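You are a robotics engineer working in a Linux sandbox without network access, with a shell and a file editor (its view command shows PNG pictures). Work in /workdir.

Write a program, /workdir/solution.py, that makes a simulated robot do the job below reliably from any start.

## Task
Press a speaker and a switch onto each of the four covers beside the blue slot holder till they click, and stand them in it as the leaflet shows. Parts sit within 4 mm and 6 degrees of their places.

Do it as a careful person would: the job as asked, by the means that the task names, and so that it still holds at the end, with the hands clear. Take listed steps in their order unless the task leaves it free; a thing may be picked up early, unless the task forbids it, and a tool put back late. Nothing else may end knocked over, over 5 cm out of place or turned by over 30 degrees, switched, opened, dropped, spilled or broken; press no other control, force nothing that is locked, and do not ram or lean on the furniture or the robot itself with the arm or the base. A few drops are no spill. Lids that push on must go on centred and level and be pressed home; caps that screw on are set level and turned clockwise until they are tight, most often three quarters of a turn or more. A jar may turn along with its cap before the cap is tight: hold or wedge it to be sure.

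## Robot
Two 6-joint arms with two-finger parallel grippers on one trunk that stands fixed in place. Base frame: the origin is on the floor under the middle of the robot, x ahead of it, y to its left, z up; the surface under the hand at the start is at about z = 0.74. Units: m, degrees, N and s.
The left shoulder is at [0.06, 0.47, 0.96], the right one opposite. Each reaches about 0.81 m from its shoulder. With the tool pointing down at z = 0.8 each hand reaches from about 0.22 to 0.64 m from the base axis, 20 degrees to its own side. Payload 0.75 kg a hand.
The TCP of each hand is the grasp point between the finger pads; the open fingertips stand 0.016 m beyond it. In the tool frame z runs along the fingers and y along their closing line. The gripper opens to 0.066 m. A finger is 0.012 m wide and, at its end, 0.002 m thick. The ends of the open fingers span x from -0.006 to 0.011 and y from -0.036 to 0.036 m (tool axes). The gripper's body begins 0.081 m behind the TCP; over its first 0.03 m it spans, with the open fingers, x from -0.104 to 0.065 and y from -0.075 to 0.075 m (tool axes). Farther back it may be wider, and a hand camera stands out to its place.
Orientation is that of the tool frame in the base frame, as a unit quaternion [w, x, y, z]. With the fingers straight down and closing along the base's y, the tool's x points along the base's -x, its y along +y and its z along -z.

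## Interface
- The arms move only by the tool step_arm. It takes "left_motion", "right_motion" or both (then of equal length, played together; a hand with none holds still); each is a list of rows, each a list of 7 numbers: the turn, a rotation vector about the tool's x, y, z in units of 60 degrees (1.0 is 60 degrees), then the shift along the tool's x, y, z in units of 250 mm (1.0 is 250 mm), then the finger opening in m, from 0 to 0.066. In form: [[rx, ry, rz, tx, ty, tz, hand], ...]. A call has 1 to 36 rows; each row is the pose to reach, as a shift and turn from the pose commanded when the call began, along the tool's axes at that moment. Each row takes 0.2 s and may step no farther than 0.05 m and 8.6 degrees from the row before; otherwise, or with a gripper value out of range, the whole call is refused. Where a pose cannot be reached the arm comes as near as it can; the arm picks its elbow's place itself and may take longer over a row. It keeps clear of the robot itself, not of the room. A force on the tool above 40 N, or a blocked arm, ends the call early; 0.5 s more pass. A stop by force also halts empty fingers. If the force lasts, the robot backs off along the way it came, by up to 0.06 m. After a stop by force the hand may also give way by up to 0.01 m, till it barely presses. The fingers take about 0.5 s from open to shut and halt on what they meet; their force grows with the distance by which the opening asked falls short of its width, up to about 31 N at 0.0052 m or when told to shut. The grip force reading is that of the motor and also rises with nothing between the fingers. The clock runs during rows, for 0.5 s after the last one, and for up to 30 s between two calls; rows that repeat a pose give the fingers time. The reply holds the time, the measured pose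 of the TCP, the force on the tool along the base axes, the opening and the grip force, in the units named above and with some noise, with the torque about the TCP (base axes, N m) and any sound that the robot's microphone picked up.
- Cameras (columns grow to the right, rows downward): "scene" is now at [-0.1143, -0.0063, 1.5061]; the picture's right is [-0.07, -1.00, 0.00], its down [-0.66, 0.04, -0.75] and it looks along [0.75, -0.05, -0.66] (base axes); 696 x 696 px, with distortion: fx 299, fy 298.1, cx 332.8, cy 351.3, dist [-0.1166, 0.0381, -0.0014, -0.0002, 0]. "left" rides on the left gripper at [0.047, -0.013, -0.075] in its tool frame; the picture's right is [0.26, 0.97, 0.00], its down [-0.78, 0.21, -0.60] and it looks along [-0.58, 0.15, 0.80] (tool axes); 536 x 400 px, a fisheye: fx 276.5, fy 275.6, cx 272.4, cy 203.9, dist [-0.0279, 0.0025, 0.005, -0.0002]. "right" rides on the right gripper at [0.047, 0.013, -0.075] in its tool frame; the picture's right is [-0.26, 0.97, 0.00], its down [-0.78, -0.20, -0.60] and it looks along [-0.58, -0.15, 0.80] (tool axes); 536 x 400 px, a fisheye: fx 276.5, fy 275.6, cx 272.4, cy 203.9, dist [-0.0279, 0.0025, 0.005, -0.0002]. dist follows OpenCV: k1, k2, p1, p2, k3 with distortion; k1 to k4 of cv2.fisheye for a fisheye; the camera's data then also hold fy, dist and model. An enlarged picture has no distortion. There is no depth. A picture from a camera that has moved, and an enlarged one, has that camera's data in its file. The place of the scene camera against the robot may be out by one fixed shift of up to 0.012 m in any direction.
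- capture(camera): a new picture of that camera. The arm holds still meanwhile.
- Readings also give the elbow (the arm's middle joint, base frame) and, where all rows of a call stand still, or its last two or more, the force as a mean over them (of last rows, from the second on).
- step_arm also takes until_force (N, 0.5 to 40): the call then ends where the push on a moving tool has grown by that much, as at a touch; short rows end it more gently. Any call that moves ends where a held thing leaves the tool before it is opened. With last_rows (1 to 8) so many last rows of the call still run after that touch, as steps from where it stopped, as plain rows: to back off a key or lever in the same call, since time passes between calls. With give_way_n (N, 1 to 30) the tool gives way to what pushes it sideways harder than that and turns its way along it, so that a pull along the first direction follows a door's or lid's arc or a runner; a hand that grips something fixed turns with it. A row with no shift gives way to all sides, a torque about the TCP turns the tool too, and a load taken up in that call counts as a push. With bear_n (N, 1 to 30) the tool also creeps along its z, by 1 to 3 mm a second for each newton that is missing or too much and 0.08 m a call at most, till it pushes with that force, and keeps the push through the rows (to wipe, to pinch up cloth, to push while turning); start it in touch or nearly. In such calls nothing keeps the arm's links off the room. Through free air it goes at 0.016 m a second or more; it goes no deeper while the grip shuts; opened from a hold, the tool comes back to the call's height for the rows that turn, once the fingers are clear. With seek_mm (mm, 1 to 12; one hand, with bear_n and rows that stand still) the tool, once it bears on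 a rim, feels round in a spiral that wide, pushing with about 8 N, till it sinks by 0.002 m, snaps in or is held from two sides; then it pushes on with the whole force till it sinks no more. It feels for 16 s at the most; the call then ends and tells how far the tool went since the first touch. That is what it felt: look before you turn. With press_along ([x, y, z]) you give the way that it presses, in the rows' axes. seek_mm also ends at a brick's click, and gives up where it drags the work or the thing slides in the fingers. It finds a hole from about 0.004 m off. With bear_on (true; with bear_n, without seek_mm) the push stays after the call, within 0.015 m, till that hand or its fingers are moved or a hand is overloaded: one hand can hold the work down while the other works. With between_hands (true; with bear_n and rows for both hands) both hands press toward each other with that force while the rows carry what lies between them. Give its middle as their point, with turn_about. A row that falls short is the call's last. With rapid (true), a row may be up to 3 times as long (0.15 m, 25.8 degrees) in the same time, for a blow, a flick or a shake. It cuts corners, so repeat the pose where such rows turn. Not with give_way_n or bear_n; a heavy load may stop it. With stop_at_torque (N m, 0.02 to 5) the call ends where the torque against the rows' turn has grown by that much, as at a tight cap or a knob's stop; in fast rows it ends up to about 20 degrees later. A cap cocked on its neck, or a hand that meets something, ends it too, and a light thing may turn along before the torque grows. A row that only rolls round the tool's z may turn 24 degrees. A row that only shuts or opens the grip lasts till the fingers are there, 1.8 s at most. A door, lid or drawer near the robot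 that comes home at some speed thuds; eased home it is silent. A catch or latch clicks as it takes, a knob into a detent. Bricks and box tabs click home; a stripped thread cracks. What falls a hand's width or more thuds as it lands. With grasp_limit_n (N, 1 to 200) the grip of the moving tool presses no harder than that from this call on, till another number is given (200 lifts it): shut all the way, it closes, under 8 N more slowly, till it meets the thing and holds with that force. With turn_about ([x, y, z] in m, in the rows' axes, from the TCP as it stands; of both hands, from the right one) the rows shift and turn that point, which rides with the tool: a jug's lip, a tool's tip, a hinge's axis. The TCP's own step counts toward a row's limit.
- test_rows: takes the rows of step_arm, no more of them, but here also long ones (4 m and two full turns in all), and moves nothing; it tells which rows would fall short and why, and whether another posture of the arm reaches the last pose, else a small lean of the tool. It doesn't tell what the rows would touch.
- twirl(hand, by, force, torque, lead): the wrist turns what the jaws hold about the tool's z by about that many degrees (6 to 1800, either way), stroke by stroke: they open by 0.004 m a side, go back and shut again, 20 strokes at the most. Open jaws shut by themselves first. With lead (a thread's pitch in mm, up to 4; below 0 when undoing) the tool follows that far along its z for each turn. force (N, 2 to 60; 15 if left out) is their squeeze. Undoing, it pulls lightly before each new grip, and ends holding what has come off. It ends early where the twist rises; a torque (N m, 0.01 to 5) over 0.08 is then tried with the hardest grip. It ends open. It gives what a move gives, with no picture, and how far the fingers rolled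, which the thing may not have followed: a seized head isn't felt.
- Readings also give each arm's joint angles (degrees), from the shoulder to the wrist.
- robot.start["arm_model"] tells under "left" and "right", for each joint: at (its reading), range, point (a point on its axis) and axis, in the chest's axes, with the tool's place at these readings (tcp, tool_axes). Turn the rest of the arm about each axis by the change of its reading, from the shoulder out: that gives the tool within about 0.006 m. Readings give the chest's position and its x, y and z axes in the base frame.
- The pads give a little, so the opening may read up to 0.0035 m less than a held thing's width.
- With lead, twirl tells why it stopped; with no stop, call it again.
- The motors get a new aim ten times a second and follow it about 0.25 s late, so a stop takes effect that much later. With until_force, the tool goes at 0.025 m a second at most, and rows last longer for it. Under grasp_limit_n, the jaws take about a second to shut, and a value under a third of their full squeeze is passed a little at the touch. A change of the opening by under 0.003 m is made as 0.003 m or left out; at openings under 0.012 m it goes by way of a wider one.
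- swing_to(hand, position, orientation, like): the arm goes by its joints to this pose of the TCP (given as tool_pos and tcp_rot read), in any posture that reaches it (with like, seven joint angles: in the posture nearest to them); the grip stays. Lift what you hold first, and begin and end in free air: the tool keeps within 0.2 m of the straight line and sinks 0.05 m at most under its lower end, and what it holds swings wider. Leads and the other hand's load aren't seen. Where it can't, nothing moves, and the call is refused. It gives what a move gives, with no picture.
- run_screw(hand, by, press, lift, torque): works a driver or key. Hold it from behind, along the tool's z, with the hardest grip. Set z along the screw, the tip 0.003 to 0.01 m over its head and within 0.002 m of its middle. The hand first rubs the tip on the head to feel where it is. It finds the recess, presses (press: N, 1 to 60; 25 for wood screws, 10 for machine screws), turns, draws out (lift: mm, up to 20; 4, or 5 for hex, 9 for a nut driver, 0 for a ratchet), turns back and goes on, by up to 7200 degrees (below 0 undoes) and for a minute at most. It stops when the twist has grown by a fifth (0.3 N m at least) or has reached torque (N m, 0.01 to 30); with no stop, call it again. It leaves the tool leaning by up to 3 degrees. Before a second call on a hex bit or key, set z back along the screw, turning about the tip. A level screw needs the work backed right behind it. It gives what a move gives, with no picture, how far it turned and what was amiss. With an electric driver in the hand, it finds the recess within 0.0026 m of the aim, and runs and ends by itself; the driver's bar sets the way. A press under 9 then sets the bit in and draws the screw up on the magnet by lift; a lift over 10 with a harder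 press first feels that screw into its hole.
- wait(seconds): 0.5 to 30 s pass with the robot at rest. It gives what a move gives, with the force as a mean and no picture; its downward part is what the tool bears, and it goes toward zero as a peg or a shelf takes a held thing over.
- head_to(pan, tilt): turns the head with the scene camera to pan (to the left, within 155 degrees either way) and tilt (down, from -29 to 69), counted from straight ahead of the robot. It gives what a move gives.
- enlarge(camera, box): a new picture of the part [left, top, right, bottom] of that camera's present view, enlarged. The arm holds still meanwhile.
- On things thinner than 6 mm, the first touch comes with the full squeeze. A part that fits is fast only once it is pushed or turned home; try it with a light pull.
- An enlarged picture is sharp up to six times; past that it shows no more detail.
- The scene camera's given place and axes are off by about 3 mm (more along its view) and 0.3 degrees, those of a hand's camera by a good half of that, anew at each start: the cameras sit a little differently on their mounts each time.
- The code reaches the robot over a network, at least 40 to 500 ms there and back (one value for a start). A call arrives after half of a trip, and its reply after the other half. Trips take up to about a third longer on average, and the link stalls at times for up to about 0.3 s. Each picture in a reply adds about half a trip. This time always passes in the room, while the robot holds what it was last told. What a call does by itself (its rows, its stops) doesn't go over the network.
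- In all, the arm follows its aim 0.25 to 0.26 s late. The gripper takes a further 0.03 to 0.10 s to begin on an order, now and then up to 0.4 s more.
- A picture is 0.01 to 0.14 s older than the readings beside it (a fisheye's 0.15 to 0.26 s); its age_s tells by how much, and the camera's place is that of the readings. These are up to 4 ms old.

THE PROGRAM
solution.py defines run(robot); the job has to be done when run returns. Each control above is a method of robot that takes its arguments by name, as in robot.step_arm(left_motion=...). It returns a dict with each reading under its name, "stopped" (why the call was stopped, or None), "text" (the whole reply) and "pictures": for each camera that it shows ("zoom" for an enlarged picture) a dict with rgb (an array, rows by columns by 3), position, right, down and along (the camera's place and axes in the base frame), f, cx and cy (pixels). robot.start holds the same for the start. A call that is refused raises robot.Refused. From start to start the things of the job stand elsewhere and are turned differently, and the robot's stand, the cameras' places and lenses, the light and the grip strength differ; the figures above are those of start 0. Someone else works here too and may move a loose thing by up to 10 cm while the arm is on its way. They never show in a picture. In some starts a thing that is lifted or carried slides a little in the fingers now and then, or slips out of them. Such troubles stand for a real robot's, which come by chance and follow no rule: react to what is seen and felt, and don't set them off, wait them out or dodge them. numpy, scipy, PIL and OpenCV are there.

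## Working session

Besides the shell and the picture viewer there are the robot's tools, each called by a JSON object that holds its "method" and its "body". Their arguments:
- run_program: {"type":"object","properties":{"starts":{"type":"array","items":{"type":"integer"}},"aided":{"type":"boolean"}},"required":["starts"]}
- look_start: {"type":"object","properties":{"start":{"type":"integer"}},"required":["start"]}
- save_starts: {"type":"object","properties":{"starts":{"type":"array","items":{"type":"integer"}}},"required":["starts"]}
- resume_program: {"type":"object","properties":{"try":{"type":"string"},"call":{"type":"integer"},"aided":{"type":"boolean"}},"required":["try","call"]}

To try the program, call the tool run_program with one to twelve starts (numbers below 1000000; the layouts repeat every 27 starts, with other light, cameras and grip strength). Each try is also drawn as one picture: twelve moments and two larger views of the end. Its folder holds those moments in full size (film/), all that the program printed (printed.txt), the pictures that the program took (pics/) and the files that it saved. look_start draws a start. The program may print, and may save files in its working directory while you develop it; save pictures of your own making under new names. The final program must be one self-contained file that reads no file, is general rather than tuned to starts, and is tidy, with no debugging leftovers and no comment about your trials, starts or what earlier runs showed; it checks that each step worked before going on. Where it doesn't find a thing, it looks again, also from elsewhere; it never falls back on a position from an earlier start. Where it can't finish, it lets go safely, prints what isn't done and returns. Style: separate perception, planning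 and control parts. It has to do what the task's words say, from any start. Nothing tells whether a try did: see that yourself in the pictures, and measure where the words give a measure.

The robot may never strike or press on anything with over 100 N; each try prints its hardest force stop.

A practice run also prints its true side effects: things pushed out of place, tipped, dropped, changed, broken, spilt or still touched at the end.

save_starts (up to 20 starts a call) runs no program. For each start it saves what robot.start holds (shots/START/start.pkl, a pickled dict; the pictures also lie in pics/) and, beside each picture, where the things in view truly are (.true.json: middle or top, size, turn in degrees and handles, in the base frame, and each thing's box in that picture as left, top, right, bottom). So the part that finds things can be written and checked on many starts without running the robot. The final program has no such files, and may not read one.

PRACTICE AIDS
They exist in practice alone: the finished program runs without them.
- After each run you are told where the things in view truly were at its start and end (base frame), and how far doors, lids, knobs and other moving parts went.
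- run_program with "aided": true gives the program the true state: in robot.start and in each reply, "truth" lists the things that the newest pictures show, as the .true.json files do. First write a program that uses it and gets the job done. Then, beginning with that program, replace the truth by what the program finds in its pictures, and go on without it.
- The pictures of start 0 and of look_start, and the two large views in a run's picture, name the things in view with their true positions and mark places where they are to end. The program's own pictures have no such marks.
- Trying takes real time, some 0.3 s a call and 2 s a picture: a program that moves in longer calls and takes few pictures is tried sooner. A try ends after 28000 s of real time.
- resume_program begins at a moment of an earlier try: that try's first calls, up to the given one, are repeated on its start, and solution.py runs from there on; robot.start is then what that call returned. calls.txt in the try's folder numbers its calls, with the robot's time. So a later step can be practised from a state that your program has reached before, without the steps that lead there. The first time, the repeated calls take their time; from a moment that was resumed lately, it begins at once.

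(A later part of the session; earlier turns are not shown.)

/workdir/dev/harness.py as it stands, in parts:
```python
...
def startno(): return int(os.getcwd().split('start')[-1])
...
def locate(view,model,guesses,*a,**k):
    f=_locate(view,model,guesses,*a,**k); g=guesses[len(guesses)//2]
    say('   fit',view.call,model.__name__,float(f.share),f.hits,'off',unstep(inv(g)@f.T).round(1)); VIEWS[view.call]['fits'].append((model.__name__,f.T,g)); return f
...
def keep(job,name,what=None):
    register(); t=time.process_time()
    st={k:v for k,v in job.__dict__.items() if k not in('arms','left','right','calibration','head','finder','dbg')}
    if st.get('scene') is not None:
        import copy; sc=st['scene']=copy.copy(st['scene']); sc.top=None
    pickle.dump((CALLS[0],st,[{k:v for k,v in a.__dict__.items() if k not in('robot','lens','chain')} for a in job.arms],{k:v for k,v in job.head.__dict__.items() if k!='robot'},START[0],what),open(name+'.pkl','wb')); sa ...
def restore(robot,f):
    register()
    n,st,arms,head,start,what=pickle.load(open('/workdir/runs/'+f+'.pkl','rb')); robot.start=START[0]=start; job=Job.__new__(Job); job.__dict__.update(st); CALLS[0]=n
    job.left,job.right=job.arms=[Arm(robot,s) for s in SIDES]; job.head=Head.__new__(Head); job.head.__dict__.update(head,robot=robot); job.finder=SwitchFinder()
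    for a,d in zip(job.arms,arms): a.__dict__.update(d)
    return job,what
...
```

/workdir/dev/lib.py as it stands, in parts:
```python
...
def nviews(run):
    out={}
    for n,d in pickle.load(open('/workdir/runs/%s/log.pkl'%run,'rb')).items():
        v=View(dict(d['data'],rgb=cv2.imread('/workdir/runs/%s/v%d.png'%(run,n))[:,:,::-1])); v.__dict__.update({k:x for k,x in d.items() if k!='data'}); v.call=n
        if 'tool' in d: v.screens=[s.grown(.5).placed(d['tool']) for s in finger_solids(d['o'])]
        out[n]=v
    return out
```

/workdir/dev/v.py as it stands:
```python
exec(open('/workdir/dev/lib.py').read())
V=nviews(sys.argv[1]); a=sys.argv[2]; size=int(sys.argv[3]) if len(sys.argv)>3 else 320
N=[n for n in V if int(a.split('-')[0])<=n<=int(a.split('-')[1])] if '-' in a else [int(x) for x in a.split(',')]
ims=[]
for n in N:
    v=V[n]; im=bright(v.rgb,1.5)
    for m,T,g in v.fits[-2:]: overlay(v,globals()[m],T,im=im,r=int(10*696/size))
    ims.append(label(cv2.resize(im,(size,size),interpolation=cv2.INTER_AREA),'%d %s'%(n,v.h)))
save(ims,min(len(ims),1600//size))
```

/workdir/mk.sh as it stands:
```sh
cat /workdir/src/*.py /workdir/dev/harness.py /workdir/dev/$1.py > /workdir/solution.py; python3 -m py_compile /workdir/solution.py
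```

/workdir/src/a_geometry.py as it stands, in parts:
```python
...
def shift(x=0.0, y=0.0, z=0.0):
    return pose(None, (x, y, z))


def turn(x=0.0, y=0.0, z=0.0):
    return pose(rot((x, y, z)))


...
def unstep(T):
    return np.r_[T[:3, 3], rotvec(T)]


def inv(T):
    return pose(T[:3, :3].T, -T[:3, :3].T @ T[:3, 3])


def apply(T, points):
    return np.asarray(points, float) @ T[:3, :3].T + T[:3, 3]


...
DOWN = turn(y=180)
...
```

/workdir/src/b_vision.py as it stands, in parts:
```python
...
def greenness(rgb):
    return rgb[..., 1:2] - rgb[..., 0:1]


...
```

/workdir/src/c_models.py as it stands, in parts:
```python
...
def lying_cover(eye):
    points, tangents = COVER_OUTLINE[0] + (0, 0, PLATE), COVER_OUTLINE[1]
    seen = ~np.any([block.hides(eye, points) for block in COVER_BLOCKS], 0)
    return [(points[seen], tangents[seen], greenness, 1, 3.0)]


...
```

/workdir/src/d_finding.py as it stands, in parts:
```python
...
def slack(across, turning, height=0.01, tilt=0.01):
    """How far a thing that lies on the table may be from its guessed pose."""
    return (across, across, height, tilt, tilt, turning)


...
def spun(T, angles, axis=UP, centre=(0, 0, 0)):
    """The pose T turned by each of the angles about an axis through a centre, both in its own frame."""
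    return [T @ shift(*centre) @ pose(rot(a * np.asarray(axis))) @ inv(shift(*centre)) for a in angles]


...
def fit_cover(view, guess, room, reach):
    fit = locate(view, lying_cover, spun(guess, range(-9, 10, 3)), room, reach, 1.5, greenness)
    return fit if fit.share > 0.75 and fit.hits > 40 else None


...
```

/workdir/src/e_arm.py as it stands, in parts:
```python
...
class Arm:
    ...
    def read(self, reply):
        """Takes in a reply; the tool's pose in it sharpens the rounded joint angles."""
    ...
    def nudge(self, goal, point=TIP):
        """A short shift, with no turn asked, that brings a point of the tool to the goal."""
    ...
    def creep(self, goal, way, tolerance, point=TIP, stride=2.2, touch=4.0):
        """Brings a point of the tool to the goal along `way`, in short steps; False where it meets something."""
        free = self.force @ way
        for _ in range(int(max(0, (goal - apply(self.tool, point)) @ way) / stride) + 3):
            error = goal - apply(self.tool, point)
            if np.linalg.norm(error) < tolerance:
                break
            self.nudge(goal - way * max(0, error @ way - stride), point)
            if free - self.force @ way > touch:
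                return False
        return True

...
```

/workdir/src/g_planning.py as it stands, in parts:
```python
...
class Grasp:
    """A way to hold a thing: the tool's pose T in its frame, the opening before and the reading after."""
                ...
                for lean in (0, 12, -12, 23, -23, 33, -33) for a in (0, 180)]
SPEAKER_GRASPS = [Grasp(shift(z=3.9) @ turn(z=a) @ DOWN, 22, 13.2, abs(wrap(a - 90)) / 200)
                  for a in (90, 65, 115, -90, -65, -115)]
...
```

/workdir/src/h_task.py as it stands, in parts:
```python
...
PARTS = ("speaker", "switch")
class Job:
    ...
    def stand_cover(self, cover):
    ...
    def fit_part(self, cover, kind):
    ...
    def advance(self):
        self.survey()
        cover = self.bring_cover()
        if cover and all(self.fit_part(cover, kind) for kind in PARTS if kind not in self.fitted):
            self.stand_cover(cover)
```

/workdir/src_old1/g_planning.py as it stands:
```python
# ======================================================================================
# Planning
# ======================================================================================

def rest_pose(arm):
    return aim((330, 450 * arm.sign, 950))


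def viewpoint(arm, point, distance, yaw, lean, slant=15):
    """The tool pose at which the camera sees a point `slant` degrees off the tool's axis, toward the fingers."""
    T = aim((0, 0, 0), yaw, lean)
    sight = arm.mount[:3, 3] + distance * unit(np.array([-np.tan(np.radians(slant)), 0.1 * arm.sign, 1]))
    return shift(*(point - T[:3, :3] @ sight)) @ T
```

View /tmp/m.png

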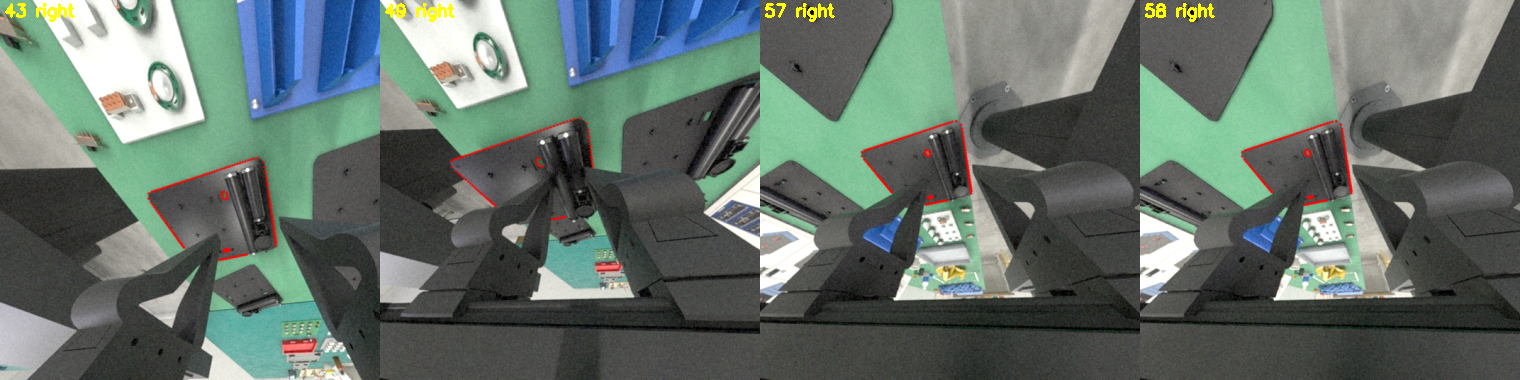

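```bash
cd /workdir && cat > dev/t16.py <<'E'
exec(open('/workdir/dev/lib.py').read())
for run in ('028_start0','028_start2'):
  V=nviews(run)
  for n,v in V.items():
    if not getattr(v,'fits',None) or v.fits[-1][0]!='lying_cover' or n<25: continue
    m,T,g=v.fits[-1]; o=[]
    for w in (0,0.15,0.3,0.6):
        ch=lambda rgb: rgb[...,1:2]-(1-w)*rgb[...,0:1]
        model=lambda eye: [(*lying_cover(eye)[0][:2],ch,1,3.0)]
        f=locate(v,model,spun(T,range(-9,10,3)),slack(3,1.5,1.2,.3),14,1.5,ch)
        o.append('%.2f %s'%(f.share,unstep(inv(T)@f.T).round(1)[[0,1,2,5]]))
    print(run,n,*o,sep=' | ')
E
python3 dev/t16.py
```

```text
028_start0 | 25 | 0.96 [ 0.  0. -0. -0.] | 0.96 [-0.1 -0.1 -0.  -0.1] | 0.95 [-0.2 -0.2  0.  -0.1] | 0.95 [-0.3 -0.4  0.1 -0.1]
028_start0 | 31 | 0.97 [ 0.  0. -0. -0.] | 0.96 [ 0.1 -0.2  0.2  0. ] | 0.94 [ 0.2 -0.3  0.3  0.1] | 0.91 [ 0.2 -0.4  0.5  0.1]
028_start0 | 33 | 0.99 [-0.  0. -0. -0.] | 0.97 [-0.  -0.2 -0.  -0. ] | 0.97 [-0.1 -0.3 -0.  -0. ] | 0.97 [-0.1 -0.3 -0.  -0. ]
028_start0 | 35 | 0.99 [-0.  0. -0.  0.] | 0.99 [ 0.1 -0.1  0.2 -0. ] | 0.97 [ 0.1 -0.2  0.4 -0. ] | 0.94 [ 0.1 -0.3  0.5 -0.1]
028_start0 | 37 | 1.00 [ 0. -0.  0. -0.] | 0.98 [0.2 0.  0.1 0. ] | 0.95 [ 0.2  0.   0.2 -0. ] | 0.92 [ 0.3  0.1  0.3 -0. ]
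028_start0 | 43 | 0.99 [ 0.  -0.  -0.1  0. ] | 0.97 [-0.1  0.  -0.   0.1] | 0.95 [-0.2  0.   0.   0.1] | 0.91 [-0.3  0.1  0.1  0.2]
028_start0 | 57 | 0.72 [ 0.   0.1 -0.  -0. ] | 0.90 [-0.1 -0.  -0.   0. ] | 0.99 [-0.1 -0.  -0.   0. ] | 0.98 [-0.2 -0.   0.   0.1]
028_start0 | 58 | 0.73 [ 0.   0.1 -0.   0. ] | 0.92 [-0.1 -0.2 -0.2  0. ] | 1.00 [-0.1 -0.1 -0.1 -0. ] | 1.00 [-0.2 -0.1 -0.   0. ]
028_start2 | 25 | 0.91 [ 0.  0. -0. -0.] | 0.91 [-0.2 -0.2  0.1 -0. ] | 0.91 [-0.3 -0.3  0.2 -0. ] | 0.91 [-0.4 -0.4  0.3 -0. ]
028_start2 | 31 | 0.98 [-0.  0. -0.  0.] | 0.94 [ 0.1 -0.2  0.2  0.1] | 0.91 [ 0.2 -0.3  0.4  0.1] | 0.86 [ 0.3 -0.4  0.5  0.1]
028_start2 | 33 | 0.98 [-0. -0.  0.  0.] | 0.97 [-0.  -0.2  0.1 -0. ] | 0.97 [-0.1 -0.3  0.1 -0. ] | 0.96 [-0.1 -0.4  0.2 -0. ]
028_start2 | 35 | 0.99 [-0.  0.  0.  0.] | 0.99 [ 0.1 -0.1  0.2  0. ] | 0.97 [ 0.1 -0.2  0.3  0. ] | 0.85 [ 0.1 -0.2  0.4 -0. ]
028_start2 | 37 | 0.99 [-0. -0. -0.  0.] | 0.99 [0.1 0.  0.1 0. ] | 0.99 [0.2 0.  0.1 0. ] | 0.98 [ 0.2  0.   0.2 -0. ]
028_start2 | 43 | 0.97 [-0. -0. -0.  0.] | 0.95 [-0.1  0.   0.1  0. ] | 0.90 [-0.2  0.   0.1  0.1] | 0.89 [-0.2  0.1  0.2  0.2]
028_start2 | 58 | 0.72 [-0.  0. -0.  0.] | 0.83 [-0.1 -0.3 -0.2 -0. ] | 0.87 [-0.1 -0.3 -0.1 -0. ] | 0.88 [-0.1 -0.2 -0.  -0.1]
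028_start2 | 59 | 0.70 [ 0.  0. -0.  0.] | 0.83 [-0.1 -0.4 -0.2 -0. ] | 0.85 [-0.1 -0.4 -0.1 -0. ] | 0.85 [-0.1 -0.4 -0.1 -0.1]
```

```bash
cd /workdir && python3 - <<'E'
import re
s=open('src/b_vision.py').read()
s=s.replace("return rgb[..., 1:2] - rgb[..., 0:1]","return rgb[..., 1:2] - 0.75 * rgb[..., 0:1]")
open('src/b_vision.py','w').write(s)
s=open('src/d_finding.py').read()
s=s.replace("return fit if fit.share > 0.75 and fit.hits > 40 else None","return fit if fit.share > 0.65 and fit.hits > 40 else None")
open('src/d_finding.py','w').write(s)
E
cat > dev/x20.py <<'E'
def experiment(robot):
    job,what=restore(robot,'028_start%d/k39'%startno())
    job.advance(); keep(job,'end')
E
sh mk.sh x20; grep kept runs/028_start2/log.txt
```

```text
[39 53s] kept k39 advance
```

{"method": "resume_program", "body": {"try": "runs/028_start0", "call": 39}}

```text
start 0: the program ran to its end; ended at 104 s after 36 calls; force stops 0; side effects: none; picture: runs/029_start0/film.png
truly, at the start (base frame, m): bare safe cover middle [0.399, -0.056, 0.749], turned -87.0 degrees; bare safe cover middle [0.402, -0.232, 0.749], turned -159.0 degrees; bare safe cover middle [0.603, -0.055, 0.749], turned -84.0 degrees; bare safe cover middle [0.626, -0.212, 0.749], turned -93.0 degrees; green safe speaker middle [0.4, 0.172, 0.756], turned -90.0 degrees; silver power switch middle [0.307, 0.181, 0.743], turned -80.0 degrees; green safe speaker middle [0.4, 0.136, 0.756], turned -90.0 degrees; silver power switch middle [0.302, 0.112, 0.743], turned 73.0 degrees; green safe speaker middle [0.4, 0.1, 0.756], turned -90.0 degrees; silver power switch middle [0.302, 0.053, 0.743], turned 77.0 degrees; green safe speaker middle [0.4, 0.064, 0.756], turned -90.0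 degrees; silver power switch middle [0.358, 0.064, 0.757], turned -90.0 degrees; white parts board middle [0.378, 0.118, 0.747], turned -90.0 degrees; grey tray middle [0.415, 0.305, 0.751], turned -90.0 degrees
truly, at the end (base frame, m): bare safe cover middle [0.358, -0.045, 0.749], turned 90.0 degrees; bare safe cover middle [0.402, -0.232, 0.749], turned -159.0 degrees; bare safe cover middle [0.603, -0.055, 0.749], turned -84.0 degrees; bare safe cover middle [0.626, -0.212, 0.749], turned -93.0 degrees; green safe speaker middle [0.4, 0.172, 0.756], turned -90.0 degrees; silver power switch middle [0.307, 0.181, 0.743], turned -80.0 degrees; green safe speaker middle [0.4, 0.136, 0.756], turned -90.0 degrees; silver power switch middle [0.302, 0.112, 0.743], turned 73.0 degrees; green safe speaker middle [0.4, 0.1, 0.756], turned -90.0 degrees; silver power switch middle [0.302, 0.053, 0.743], turned 77.0 degrees; green safe speaker middle [0.401, 0.064, 0.756], turned -97.0 degrees; silver power switch middle [0.358, 0.064, 0.757], turned -90.0 degrees; white parts board middle [0.378, 0.118, 0.747], turned -90.0 degrees; grey tray middle [0.415, 0.305, 0.751], turned -90.0 degrees; green circuit board middle [0.535, -0.467, 0.752], turned -90.0 degrees; red door shell middle [0.535, -0.634, 0.748], turned -90.0 degrees
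~~~~~^^^^^^^^^^^^^^^^^^^^^^
  File "solution.py", line 2178, in g
    t=time.process_time(); r=f(*a,**k)
                             ~^^^^^^^^
  File "solution.py", line 1868, in take
    raise Trouble(f"the {arm.side} hand missed a {thing.kind}")
<run_path>.Trouble: the left hand missed a speaker
```

```bash
cd /workdir && sed -n '/fit_part/,$p' runs/029_start0/log.txt | cut -c1-200 | head -22; python3 dev/v.py 029_start0 58-80 500
```

```text
[60 84s] kept k60 fit_part
[60 84s] FIT_PART cover<[355.7 -45.8 740. ] 89> speaker
[60 84s] plan_picking -> (0.34 left G(w13.2 o22 t0 c0.0) fit) cpu 0.0
[61 87s]   go right [ 327. -468.  963.] err [0.4 0.7 0.6] [ 0.1 -0.4  0.3] q [  0. -14. 124.   0.  70.  -0.]
[62 88s] COME_TO left speaker<[396.5  64.9 752.7] -84> G(w13.2 o22 t0 c0.0)
[63 91s]   go left [400.  65. 807.] err [-0.7  2.3 -1. ] [ 0.5  0.4 -0.3] q [50. 45. 69.  0. 65. 56.]
[64 91s]    fit 64 speaker 0.54 98 off [-0.   0.5 -0.6 -0.3 -0.  -5.4]
[65 93s]   go left [401.  65. 783.] err [-1.   1.2 -1.5] [0.3 0.3 0.1] q [50. 48. 69.  1. 62. 51.]
[66 93s]    fit 66 speaker 0.42 73 off [-0.5  0.  -0.1  0.2 -0.6  0.1]
[67 95s]   go left [400.  66. 777.] err [ 0.2 -0.4  0.7] [ 0.  -0.1  0.1] q [50. 47. 71.  1. 60. 50.]
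[68 96s]     nudge left [-0.2  0.4 -2.2] left [-0.2 -0.1 -0.2] F [ 6.6 -8.5 -3.5]
[69 97s]     nudge left [-0.2 -0.1 -2.2] left [-0.6  0.5 -1.4] F [ 6.  -8.6 -2.4]
[70 98s]     nudge left [-0.6  0.4 -2.2] left [-0.9  0.1 -1.1] F [ 6.4 -6.7 -0.8]
[71 99s]     nudge left [-0.9  0.1 -1.8] left [ 0.1 -0.8  0.6] F [ 4.7 -7.3 -1.1]
[72 100s]     nudge left [ 0.1 -0.8  0.6] left [ 0.1 -0.9  0.7] F [ 6.  -7.6 -0.9]
[72 100s] TAKE left speaker<[397.   65.4 752.1] -89> G(w13.2 o22 t0 c0.0) 15
[73 101s]   grip left (0, 15) -> 18.10
[74 102s]   grip left (22,) -> 21.90
[75 104s]   go left [399.  68. 801.] err [-0.4  0.1 -1.2] [0.1 0.2 0.1] q [50. 44. 72.  1. 61. 50.]
[75 104s] Traceback (most recent call last):
  File "solution.py", line 2221, in run
    try: experiment(robot)
```

View /tmp/m.png

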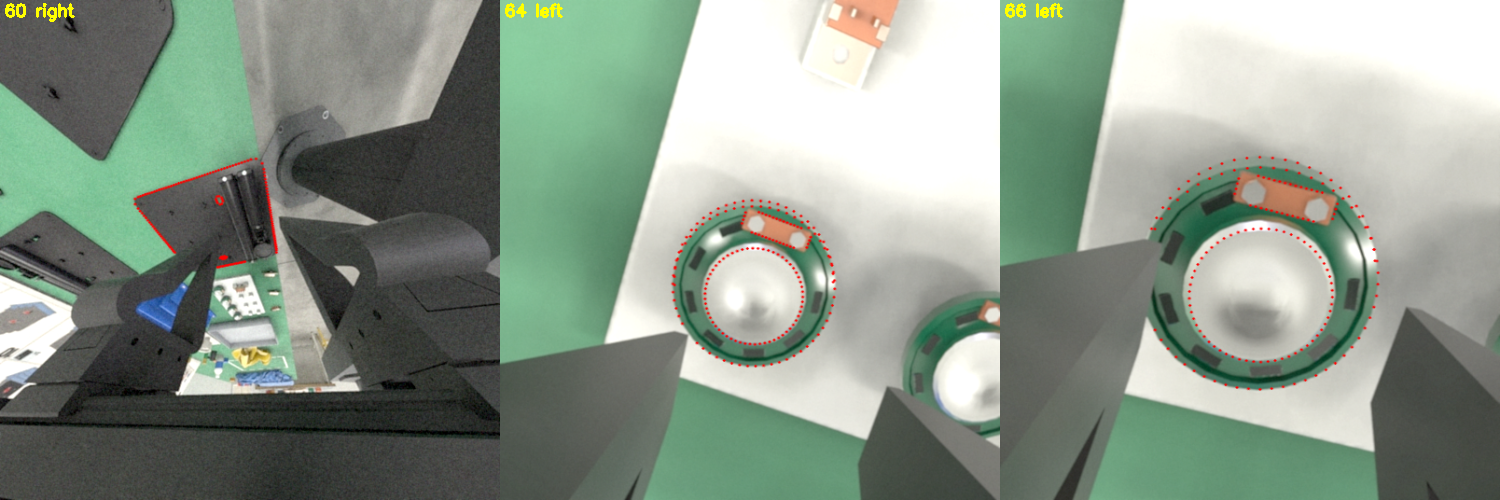

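```bash
cd /workdir && grep -ln "speaker" dev/x*.py; grep -n -i "speaker" dev/x1[0-8].py | cut -c1-260 | head -30; ls runs/029_start0/ runs/029_start0/pics | head -60
```

```text
dev/x5.py
dev/x6.py
runs/029_start0/:
calls.txt
film
film.png
k39.pkl
k60.pkl
log.pkl
log.txt
pics
printed.txt
solution.py
v40.png
v41.png
v43.png
v50.png
v60.png
v64.png
v66.png

runs/029_start0/pics:
050_zoom.json
050_zoom.png
051_zoom.json
051_zoom.png
054_zoom.json
054_zoom.png
062_zoom.json
062_zoom.png
074_zoom.json
074_zoom.png
079_zoom.json
079_zoom.png
082_zoom.json
082_zoom.png
```

```bash
cd /workdir && cat dev/x6.py | cut -c1-260; grep -l "speaker" runs/0*/solution.py | head -20; for r in $(grep -l "13\.[0-9]" runs/00*/printed.txt runs/01*/log.txt 2>/dev/null| head -3); do echo $r; done
```

```text
def tipat(T): return T@shift(*-TIP)
def experiment(robot):
    job=begin(robot); job.survey(); job.calibrate(); c=job.calibration; L,R=job.arms; var=startno()//27
    for a,v in zip(job.arms,c.values[:24].reshape(2,12)): say(a.side,v)
    for s,m in zip(c.sightings,c.misfits()): say(s[0].side,s[2],m)
    ctr=apply(job.holder,(0,-180,0)); job.board=find_board(job.overview(ctr,400),ctr,200).T; say(job.board[:3,3])
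    keep(job,'cal')
    C=min(job.covers,key=lambda T:np.linalg.norm(T[:2,3]-(400,-50))); W=flat(385,-45,90)
    G=tipat(shift(-14,49,4.5)@DOWN)
    R.asked_opening=54; R.travel(shift(z=90)@C@G,880); v=R.look(C[:3,3],260); f=fit_cover(v,C,slack(3,1,1,.3),10); say(f.share,unstep(inv(C)@f.T)); C=f.T
    R.approach(C@G,4,.7); R.grip(0); say('grip',R.opening,unstep(inv(C@G)@R.tool)); G2=inv(C)@R.tool
    R.move(shift(z=40)@R.tool)
    R.travel(shift(z=30)@W@G2,0,pace=30); R.approach(W@G2,4,.7); R.grip(54); R.move(shift(z=90)@R.tool); v=R.look(W[:3,3],260); f=fit_cover(v,W,slack(3,1,1,.3),10); say(f.share,unstep(inv(W)@f.T)); job.W=W=f.T
    R.travel(rest_pose(R),900); keep(job,'fetched')
    S=job.board@PEDESTALS[3]; GS=tipat(shift(0,0,(1.0,3.9)[var%2])@turn(z=90)@DOWN)
    L.asked_opening=(32,22)[var%2]; L.travel(shift(z=30)@S@GS,860); v=L.look(S[:3,3],55); f=locate(v,speaker,S,slack(3,5,.5,.3),14,.4); say('speaker',f.share,unstep(inv(S)@f.T)); S=f.T
    L.approach(S@GS,6); v=L.look(S[:3,3],45); f=Fit([v],speaker,S,slack(1,3,1,.3),reaches(v,S[:3,3],1.5)); say('speaker',f.share,unstep(inv(S)@f.T))
    L.grip(0,15); say('grip',L.opening); L.move(shift(z=40)@L.tool); v=L.look(apply(L.tool,TIP),45); f=Fit([v],speaker,L.tool@inv(GS),(1,1,.3,3,3,5),reaches(v,S[:3,3],1.5)); say('in hand',f.share,unstep(GS@inv(L.tool)@f.T),np.sqrt(np.diag(f.covariance)))
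    job.GS=GS2=inv(f.T)@L.tool; seat=shift(36.1,56,16.3)
    L.travel(W@shift(0,-55,60)@seat@GS2,830); v=L.look(apply(W,(20,10,0)),220); f=fit_cover(v,W,slack(3,1,1,.3),5); say('cover',f.share,f.hits,unstep(inv(W)@f.T),np.sqrt(np.diag(f.covariance))); job.W=W=f.T
    keep(job,'hover')
    T=W@seat@GS2; pt=inv(GS2)[:3,3]; L.move(shift(z=25)@T); L.approach(shift(z=3.5)@T,5,.15,pt); L.look(apply(L.tool,TIP),60); keep(job,'above')
    say(L.creep(apply(W@seat,(0,0,.7)),np.array([0,0,-1.]),.15,pt,1.0),unstep(inv(T)@L.tool))
    L.look(apply(L.tool,TIP),60)
    if var%2==0:
        L.grip(30); L.look(apply(L.tool,TIP),60); L.move(shift(z=20)@L.tool); L.grip(0); L.look(apply(W@seat,(0,0,0)),60)
        P=tipat(W@seat@shift(z=6.8)@turn(z=90)@DOWN); L.approach(P,5)
    c0=L.command.copy()
    for F in (4,8,12,16,20,25,30):
        L.send([c0+L.pushing(np.array([0,0,-F]))]*2); say(F,L.force,apply(inv(W@seat)@L.tool,TIP),robot.last['text'][:300] if F==30 else '')
    L.send([c0]); L.grip(30); L.move(shift(z=30)@L.tool); L.look(apply(W@seat,(0,0,0)),60); keep(job,'pressed')
runs/008_start0/solution.py
runs/008_start1/solution.py
runs/008_start2/solution.py
runs/008_start27/solution.py
runs/008_start3/solution.py
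runs/008_start4/solution.py
runs/009_start1/solution.py
runs/009_start4/solution.py
runs/010_start0/solution.py
runs/010_start1/solution.py
runs/010_start2/solution.py
runs/010_start3/solution.py
runs/010_start4/solution.py
runs/010_start5/solution.py
runs/010_start6/solution.py
runs/010_start7/solution.py
runs/010_start8/solution.py
runs/010_start9/solution.py
runs/011_start0/solution.py
runs/012_start0/solution.py
runs/004_start0/printed.txt
runs/006_start54/printed.txt
runs/008_start4/printed.txt
```

```bash
cd /workdir && python3 - <<'E'
s=open('src/g_planning.py').read()
s=s.replace("Grasp(shift(z=3.9) @ turn(z=a) @ DOWN, 22, 13.2,","Grasp(shift(z=3.6) @ turn(z=a) @ DOWN, 19, 13.2,")
open('src/g_planning.py','w').write(s)
s=open('src/e_arm.py').read()
s=s.replace("""            error = goal - apply(self.tool, point)
            if np.linalg.norm(error) < tolerance:
                break
            self.nudge(goal - way * max(0, error @ way - stride), point)
""","""            error = goal - apply(self.tool, point)
            ahead = error @ way
            if ahead < tolerance and np.linalg.norm(error - ahead * way) < tolerance * (1 if ahead > 0 else 2):
                break
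            self.nudge(goal - way * (ahead - np.clip(ahead, 0, stride)), point)
""")
open('src/e_arm.py','w').write(s)
E
cat > dev/x20.py <<'E'
def experiment(robot):
    job,what=restore(robot,'029_start0/k60'); cover=what[1][0]
    if all(job.fit_part(cover, kind) for kind in PARTS if kind not in job.fitted): job.stand_cover(cover)
    job.advance(); keep(job,'end')
E
sh mk.sh x20
```

```text
(no output)
```

{"method": "resume_program", "body": {"try": "runs/029_start0", "call": 60}}

```text
start 0: the program ran to its end; ended at 366 s after 188 calls; force stops 0; side effects: none; picture: runs/030_start0/film.png
truly, at the start (base frame, m): bare safe cover middle [0.399, -0.056, 0.749], turned -87.0 degrees; bare safe cover middle [0.402, -0.232, 0.749], turned -159.0 degrees; bare safe cover middle [0.603, -0.055, 0.749], turned -84.0 degrees; bare safe cover middle [0.626, -0.212, 0.749], turned -93.0 degrees; green safe speaker middle [0.4, 0.172, 0.756], turned -90.0 degrees; silver power switch middle [0.307, 0.181, 0.743], turned -80.0 degrees; green safe speaker middle [0.4, 0.136, 0.756], turned -90.0 degrees; silver power switch middle [0.302, 0.112, 0.743], turned 73.0 degrees; green safe speaker middle [0.4, 0.1, 0.756], turned -90.0 degrees; silver power switch middle [0.302, 0.053, 0.743], turned 77.0 degrees; green safe speaker middle [0.4, 0.064, 0.756], turned -90.0 degrees; silver power switch middle [0.358, 0.064, 0.757], turned -90.0 degrees; white parts board middle [0.378, 0.118, 0.747], turned -90.0 degrees; grey tray middle [0.415, 0.305, 0.751], turned -90.0 degrees
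truly, at the end (base frame, m): bare safe cover middle [0.626, 0.109, 0.821], turned -90.0 degrees; bare safe cover middle [0.581, 0.109, 0.821], turned -90.0 degrees; bare safe cover middle [0.603, -0.055, 0.749], turned -84.0 degrees; bare safe cover middle [0.626, -0.212, 0.749], turned -93.0 degrees; green safe speaker middle [0.4, 0.172, 0.756], turned -90.0 degrees; silver power switch middle [0.307, 0.181, 0.743], turned -80.0 degrees; green safe speaker middle [0.4, 0.136, 0.756], turned -90.0 degrees; silver power switch middle [0.302, 0.112, 0.743], turned 73.0 degrees; green safe speaker middle [0.587, 0.073, 0.878], turned -90.0 degrees; silver power switch middle [0.581, 0.064, 0.813], turned -90.0 degrees; green safe speaker middle [0.632, 0.073, 0.878], turned -90.0 degrees; silver power switch middle [0.626, 0.064, 0.813], turned 90.0 degrees; white parts board middle [0.378, 0.118, 0.747], turned -90.0 degrees; grey tray middle [0.415, 0.305, 0.751], turned -90.0 degrees; green test cell middle [0.66, 0.34, 0.765], turned -90.0 degrees; green circuit board middle [0.535, -0.467, 0.752], turned -90.0 degrees
```

```bash
cd /workdir && grep -v "nudge\|  go \|kept" runs/030_start0/log.txt | cut -c1-190
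```

```text
[60 0s] FIT_PART cover<[355.7 -45.8 740. ] 89> speaker
[60 0s] plan_picking -> (0.34 left G(w13.2 o19 t0 c0.0) fit) cpu 0.0
[62 89s] COME_TO left speaker<[396.5  64.9 752.7] -84> G(w13.2 o19 t0 c0.0)
[64 92s]    fit 64 speaker 0.51 93 off [ 0.1  0.6 -0.5 -0.3 -0.  -5.5]
[66 94s]    fit 66 speaker 0.45 77 off [-0.3  0.2 -0.3  0.3 -0.4  0.2]
[72 100s] TAKE left speaker<[397.3  65.1 751.9] -89> G(w13.2 o19 t0 c0.0) 15
[73 101s]   grip left (0, 15) -> 13.20
[76 108s]    fit 76 speaker 0.45 64 off [-0.1 -0.8  0.3 -0.8 -0.5 -0.4]
[77 108s]    fit 77 lying_cover 0.99 121 off [ 1.2  0.6 -0.9  0.  -0.1  0.1]
[83 119s] STOP stopped in row 3 (left hand): it sank and bears again, or is held from two sides; the commanded pose is now the measured one
[83 119s] SOUND snap
[83 119s]   press left True [-0.6 -0.1 -4.  -0.4  0.9  0.1]
[84 120s]   grip left (25.2,) -> 25.10
[86 123s] FIT_PART -> True cpu 0.6
[86 123s] FIT_PART cover<[355.1 -44.5 739.1] 89> switch
[86 123s] EXAMINE glint<[358.1  65.6 751. ] 0>
[90 128s]    find 88 90 0.55 334 [-2.78 -1.25  4.97] z [ 0.   -0.01  1.  ] y [-1. -0.  0.] knob 0.00
[90 128s] EXAMINE -> True cpu 7.1
[90 128s] plan_picking -> (0.63 left G(w6 o20 t0 c0.0) fit) cpu 0.2
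[90 128s] COME_TO left switch<[355.4  64.4 753. ] 90> G(w6 o20 t0 c0.0)
[92 139s]    fit 92 switch 0.48 137 off [ 0.6 -0.2 -0.6 -0.5  0.1 -0.3]
[94 141s]    fit 94 switch 0.38 105 off [ 0.4 -0.3 -0.5 -0.4 -2.1  1.3]
[99 146s] TAKE left switch<[355.9  65.4 751.9] 91> G(w6 o20 t0 c0.0) 15
[100 148s]   grip left (0, 15) -> 5.90
[103 151s]    fit 103 switch 0.50 107 off [ 0.3  0.9 -0.1 -0.9 -1.3  0.2]
[104 151s]    fit 104 lying_cover 0.65 75 off [ 0.2 -0.3  0.2  0.1  0.  -0.4]
[105 151s]    fit 105 lying_cover 0.66 77 off [ 0.3 -0.3  0.2  0.1  0.  -0.4]
[111 162s] STOP stopped in row 3 (left hand): it sank and bears again, or is held from two sides; the commanded pose is now the measured one
[111 162s] SOUND snap
[111 162s]   press left True [-0.6 -0.9 -7.4 -0.4  0.7  0.1]
[112 163s]   grip left (18.2,) -> 18.10
[114 166s] FIT_PART -> True cpu 8.0
[114 166s] STAND_COVER cover<[355.4 -44.2 739.3] 89>
[114 166s] TAKE_COVER left cover<[355.4 -44.2 739.3] 89> G(w34.4 o54 t12 c0.5)
[116 168s]    fit 116 lying_cover 0.77 123 off [-0.9 -1.   0.2  0.1  0.   0.1]
[119 173s] TAKE left cover<[356.4 -45.1 739.5] 89> G(w34.4 o54 t12 c0.5) 200
[120 174s]   grip left (0, 200) -> 34.30
[122 176s]    fit 122 raised_cover 0.85 96 off [-1.3 -0.5  3.   0.4  0.6  0.2]
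[124 183s]    fit 124 raised_cover 0.80 90 off [ 0.1  0.1 -0.3 -0.3  0.1 -0. ]
[124 183s] LOWER_INTO left <[629.9 111.6 819.4] -89>
[131 193s] LOWER_INTO -> bool cpu 0.1
[132 194s]   grip left (54,) -> 54.30
[134 196s]    fit 134 raised_cover 0.66 101 off [ 1.  -4.  -2.3 -3.7 -0.1 -0.2]
[134 196s]    fit 134 holder_outline 0.47 19 off [-0.5 -4.2 -0.3  0.1 -0.2  0.1]
[138 202s] SURVEY 1 [] (cover<[600.2 -54.6 740. ] -84> cover<[ 399.7 -232.4  740. ] -158> cover<[ 624.7 -212.6  740. ] -92>) (board<[374. 119. 740.] -89>) speakers [396. 101. 753.] [396. 137
[138 202s] plan_next_cover -> (bring cover<[ 399.7 -232.4  740. ] -158> <[355. -45. 740.] 90> right G(w34.4 o54 t0 c0.0)) cpu 0.7
[138 202s] TAKE_COVER right cover<[ 399.7 -232.4  740. ] -158> G(w34.4 o54 t0 c0.0)
[140 207s]    fit 140 lying_cover 0.86 130 off [-1.1 -0.1 -0.5  0.1 -0.  -0.4]
[144 212s] TAKE right cover<[ 400.7 -231.9  739.5] -159> G(w34.4 o54 t0 c0.0) 200
[145 214s]   grip right (0, 200) -> 34.30
[147 215s]    fit 147 raised_cover 0.82 66 off [-1.6  0.2  1.8  0.4 -0.2 -0.4]
[147 215s] LAY right <[355. -45. 740.] 90> 54
[156 227s]   grip right (54,) -> 54.30
[158 229s]    fit 158 lying_cover 0.82 122 off [ 1.2 -1.   0.   0.   0.1 -0. ]
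[158 229s] FIT_PART cover<[356.  -43.8 740. ] 89> speaker
[158 229s] plan_picking -> (0.34 left G(w13.2 o19 t0 c0.0) fit) cpu 0.0
[160 233s] COME_TO left speaker<[396.5 101.3 752.7] -84> G(w13.2 o19 t0 c0.0)
[162 236s]    fit 162 speaker 0.57 104 off [ 0.5  0.2 -1.1 -0.1  0.3 -5.6]
[164 238s]    fit 164 speaker 0.43 74 off [-0.4  0.2  0.1  0.2 -0.4  0.3]
[169 243s] TAKE left speaker<[397.  101.3 751.7] -89> G(w13.2 o19 t0 c0.0) 15
[170 244s]   grip left (0, 15) -> 13.20
[173 251s]    fit 173 speaker 0.53 75 off [ 0.1 -1.4  0.  -2.  -2.7 -0.4]
[174 251s]    fit 174 lying_cover 0.98 121 off [ 1.9  0.6 -1.3  0.  -0.1  0.1]
[182 262s] STOP stopped in row 3 (left hand): it sank and bears again, or is held from two sides; the commanded pose is now the measured one
[182 262s] SOUND snap
[182 262s]   press left True [-1.4 -0.1 -3.6 -0.2  0.5  0.1]
[183 264s]   grip left (25.2,) -> 25.10
[185 266s] FIT_PART -> True cpu 0.7
[185 266s] FIT_PART cover<[355.4 -42.  738.7] 90> switch
[185 266s] EXAMINE glint<[298.9  55.5 745. ] 0>
[189 272s]    find 187 189 0.70 396 [ 0.79 -2.6  -3.89] z [0.27 0.96 0.01] y [ 0.96 -0.27  0.01] knob 1.75
[189 272s] EXAMINE -> True cpu 7.0
[189 272s] plan_picking -> (5.08 left G(w26.8 o35 t89 c1.8) hand over) cpu 0.3
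[189 272s] COME_TO left switch<[298.9  50.  741.1] -154> G(w26.8 o35 t89 c1.8)
[191 281s]    fit 191 switch 0.64 192 off [ 0.7 -0.7 -0.1 -0.1  0.2  0.9]
[193 282s]    fit 193 switch 0.62 181 off [ 0.3 -0.3  0.3 -0.1 -0.2  0.1]
[197 287s] TAKE left switch<[298.   50.4 742.1] -54> G(w26.8 o35 t89 c1.8) 15
[198 288s]   grip left (0, 15) -> 26.70
[200 290s]    fit 200 switch 0.65 167 off [ 1.9  0.2  0.3  1.7 -0.8 -1.8]
[200 290s] HAND_OVER left <[370.  25. 790.] 87> G(w6 o20 t0 c0.0)
[202 294s]    fit 202 switch 0.57 150 off [-0.5 -0.  -0.3 -0.2  2.1  0.8]
[202 294s] COME_TO right switch<[370.3  23.9 790.8] 88> G(w6 o20 t0 c0.0)
[204 297s]    fit 204 switch 0.47 140 off [ 0.2 -0.2  1.3  1.  -2.1 -1.6]
[206 299s]    fit 206 switch 0.43 118 off [ 0.4  0.2  1.4  0.3  0.3 -0.3]
[212 305s]   grip right (0, 200) -> 5.90
[213 306s]   grip left (38,) -> 37.80
[216 312s] HAND_OVER -> right cpu 0.4
[218 316s]    fit 218 switch 0.51 105 off [-0.3 -0.5  0.6 -0.7  0.1  0. ]
[219 316s]    fit 219 lying_cover 0.89 96 off [ 1.7  0.3  1.3 -0.  -0.  -0.6]
[223 327s] STOP stopped in row 3 (right hand): it sank and bears again, or is held from two sides; the commanded pose is now the measured one
[223 327s] SOUND snap
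[223 327s]   press right True [ 1.4 -1.1 -5.4 -0.3 -1.1  0.1]
[224 328s]   grip right (17.9,) -> 18.10
[226 331s] FIT_PART -> True cpu 8.5
[226 331s] STAND_COVER cover<[355.1 -40.3 740. ] 89>
[226 331s] TAKE_COVER left cover<[355.1 -40.3 740. ] 89> G(w34.4 o54 t12 c0.5)
[230 339s]    fit 230 lying_cover 0.75 96 off [ 2.6 -1.1 -0.7  0.  -0.   0.7]
[233 342s] TAKE left cover<[356.3 -37.7 739.3] 90> G(w34.4 o54 t12 c0.5) 200
[234 343s]   grip left (0, 200) -> 34.30
[236 345s]    fit 236 raised_cover 0.74 62 off [-0.4  0.   0.5  0.   0.1 -0.5]
[238 352s]    fit 238 raised_cover 0.88 73 off [ 0.5 -0.9  0.6  0.  -0.5 -0.2]
[238 352s] LOWER_INTO left <[584.9 111.6 819.4] -89>
[245 362s] LOWER_INTO -> bool cpu 0.1
[246 364s]   grip left (54,) -> 54.30
[248 366s]    fit 248 raised_cover 0.87 120 off [ 1.3 -2.3 -2.2 -4.8  0.2 -0.2]
[248 366s]    fit 248 holder_outline 0.50 22 off [-0.6 -1.1 -0.4 -0.2  0.   0. ]
[248 366s] END cpu 23.42
```

View /workdir/runs/030_start0/film.png

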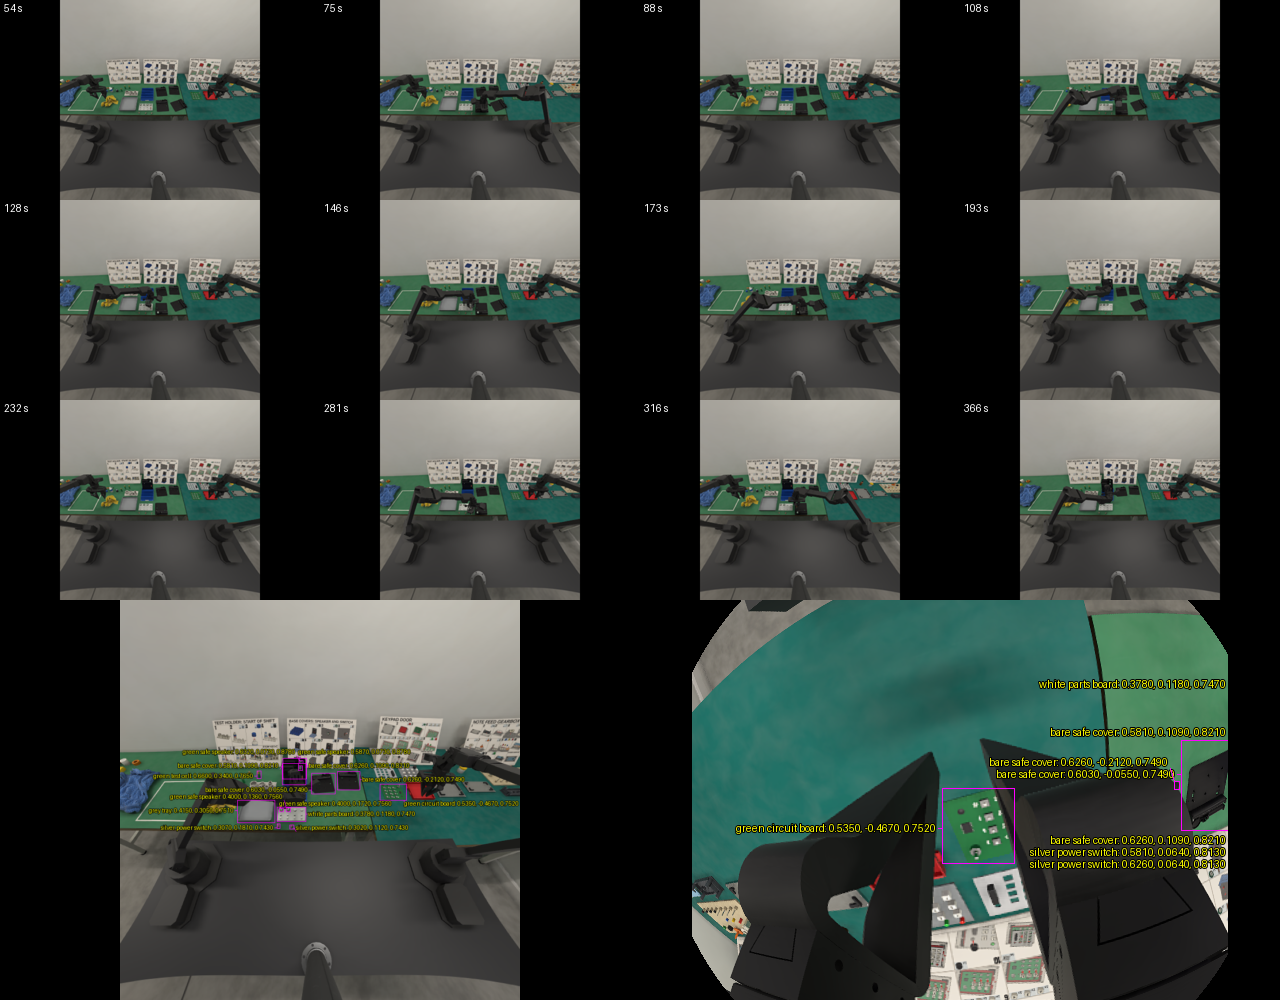

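```bash
cd /workdir && python3 dev/v.py 030_start0 88,90,94,103,104,116,134,248,193,200,206,218 400; head -c 900 shots/0/pics/000_scene.true.json
```

```text
{"time_s": 0.0, "things": [{"name": "bare safe cover", "centre": [0.399, -0.056, 0.749], "size": [0.125, 0.15, 0.018], "yaw": -87.0, "tilt": 0, "foot_top_z": [0.74, 0.759], "box": [320, 404, 368, 451]}, {"name": "bare safe cover", "centre": [0.402, -0.232, 0.749], "size": [0.125, 0.15, 0.018], "yaw": -159.0, "tilt": 0, "foot_top_z": [0.74, 0.759], "box": [370, 399, 431, 448]}, {"name": "bare safe cover", "centre": [0.603, -0.055, 0.749], "size": [0.125, 0.15, 0.018], "yaw": -84.0, "tilt": 0, "foot_top_z": [0.74, 0.759], "box": [317, 360, 359, 396]}, {"name": "bare safe cover", "centre": [0.626, -0.212, 0.749], "size": [0.125, 0.15, 0.018], "yaw": -93.0, "tilt": 0, "foot_top_z": [0.74, 0.759], "box": [361, 354, 401, 387]}, {"name": "green safe speaker", "centre": [0.4, 0.172, 0.756], "size": [0.023, 0.023, 0.006], "yaw": -90.0, "tilt": 0, "foot_top_z": [0.753, 0.759], "box": [262, 425, 27
```

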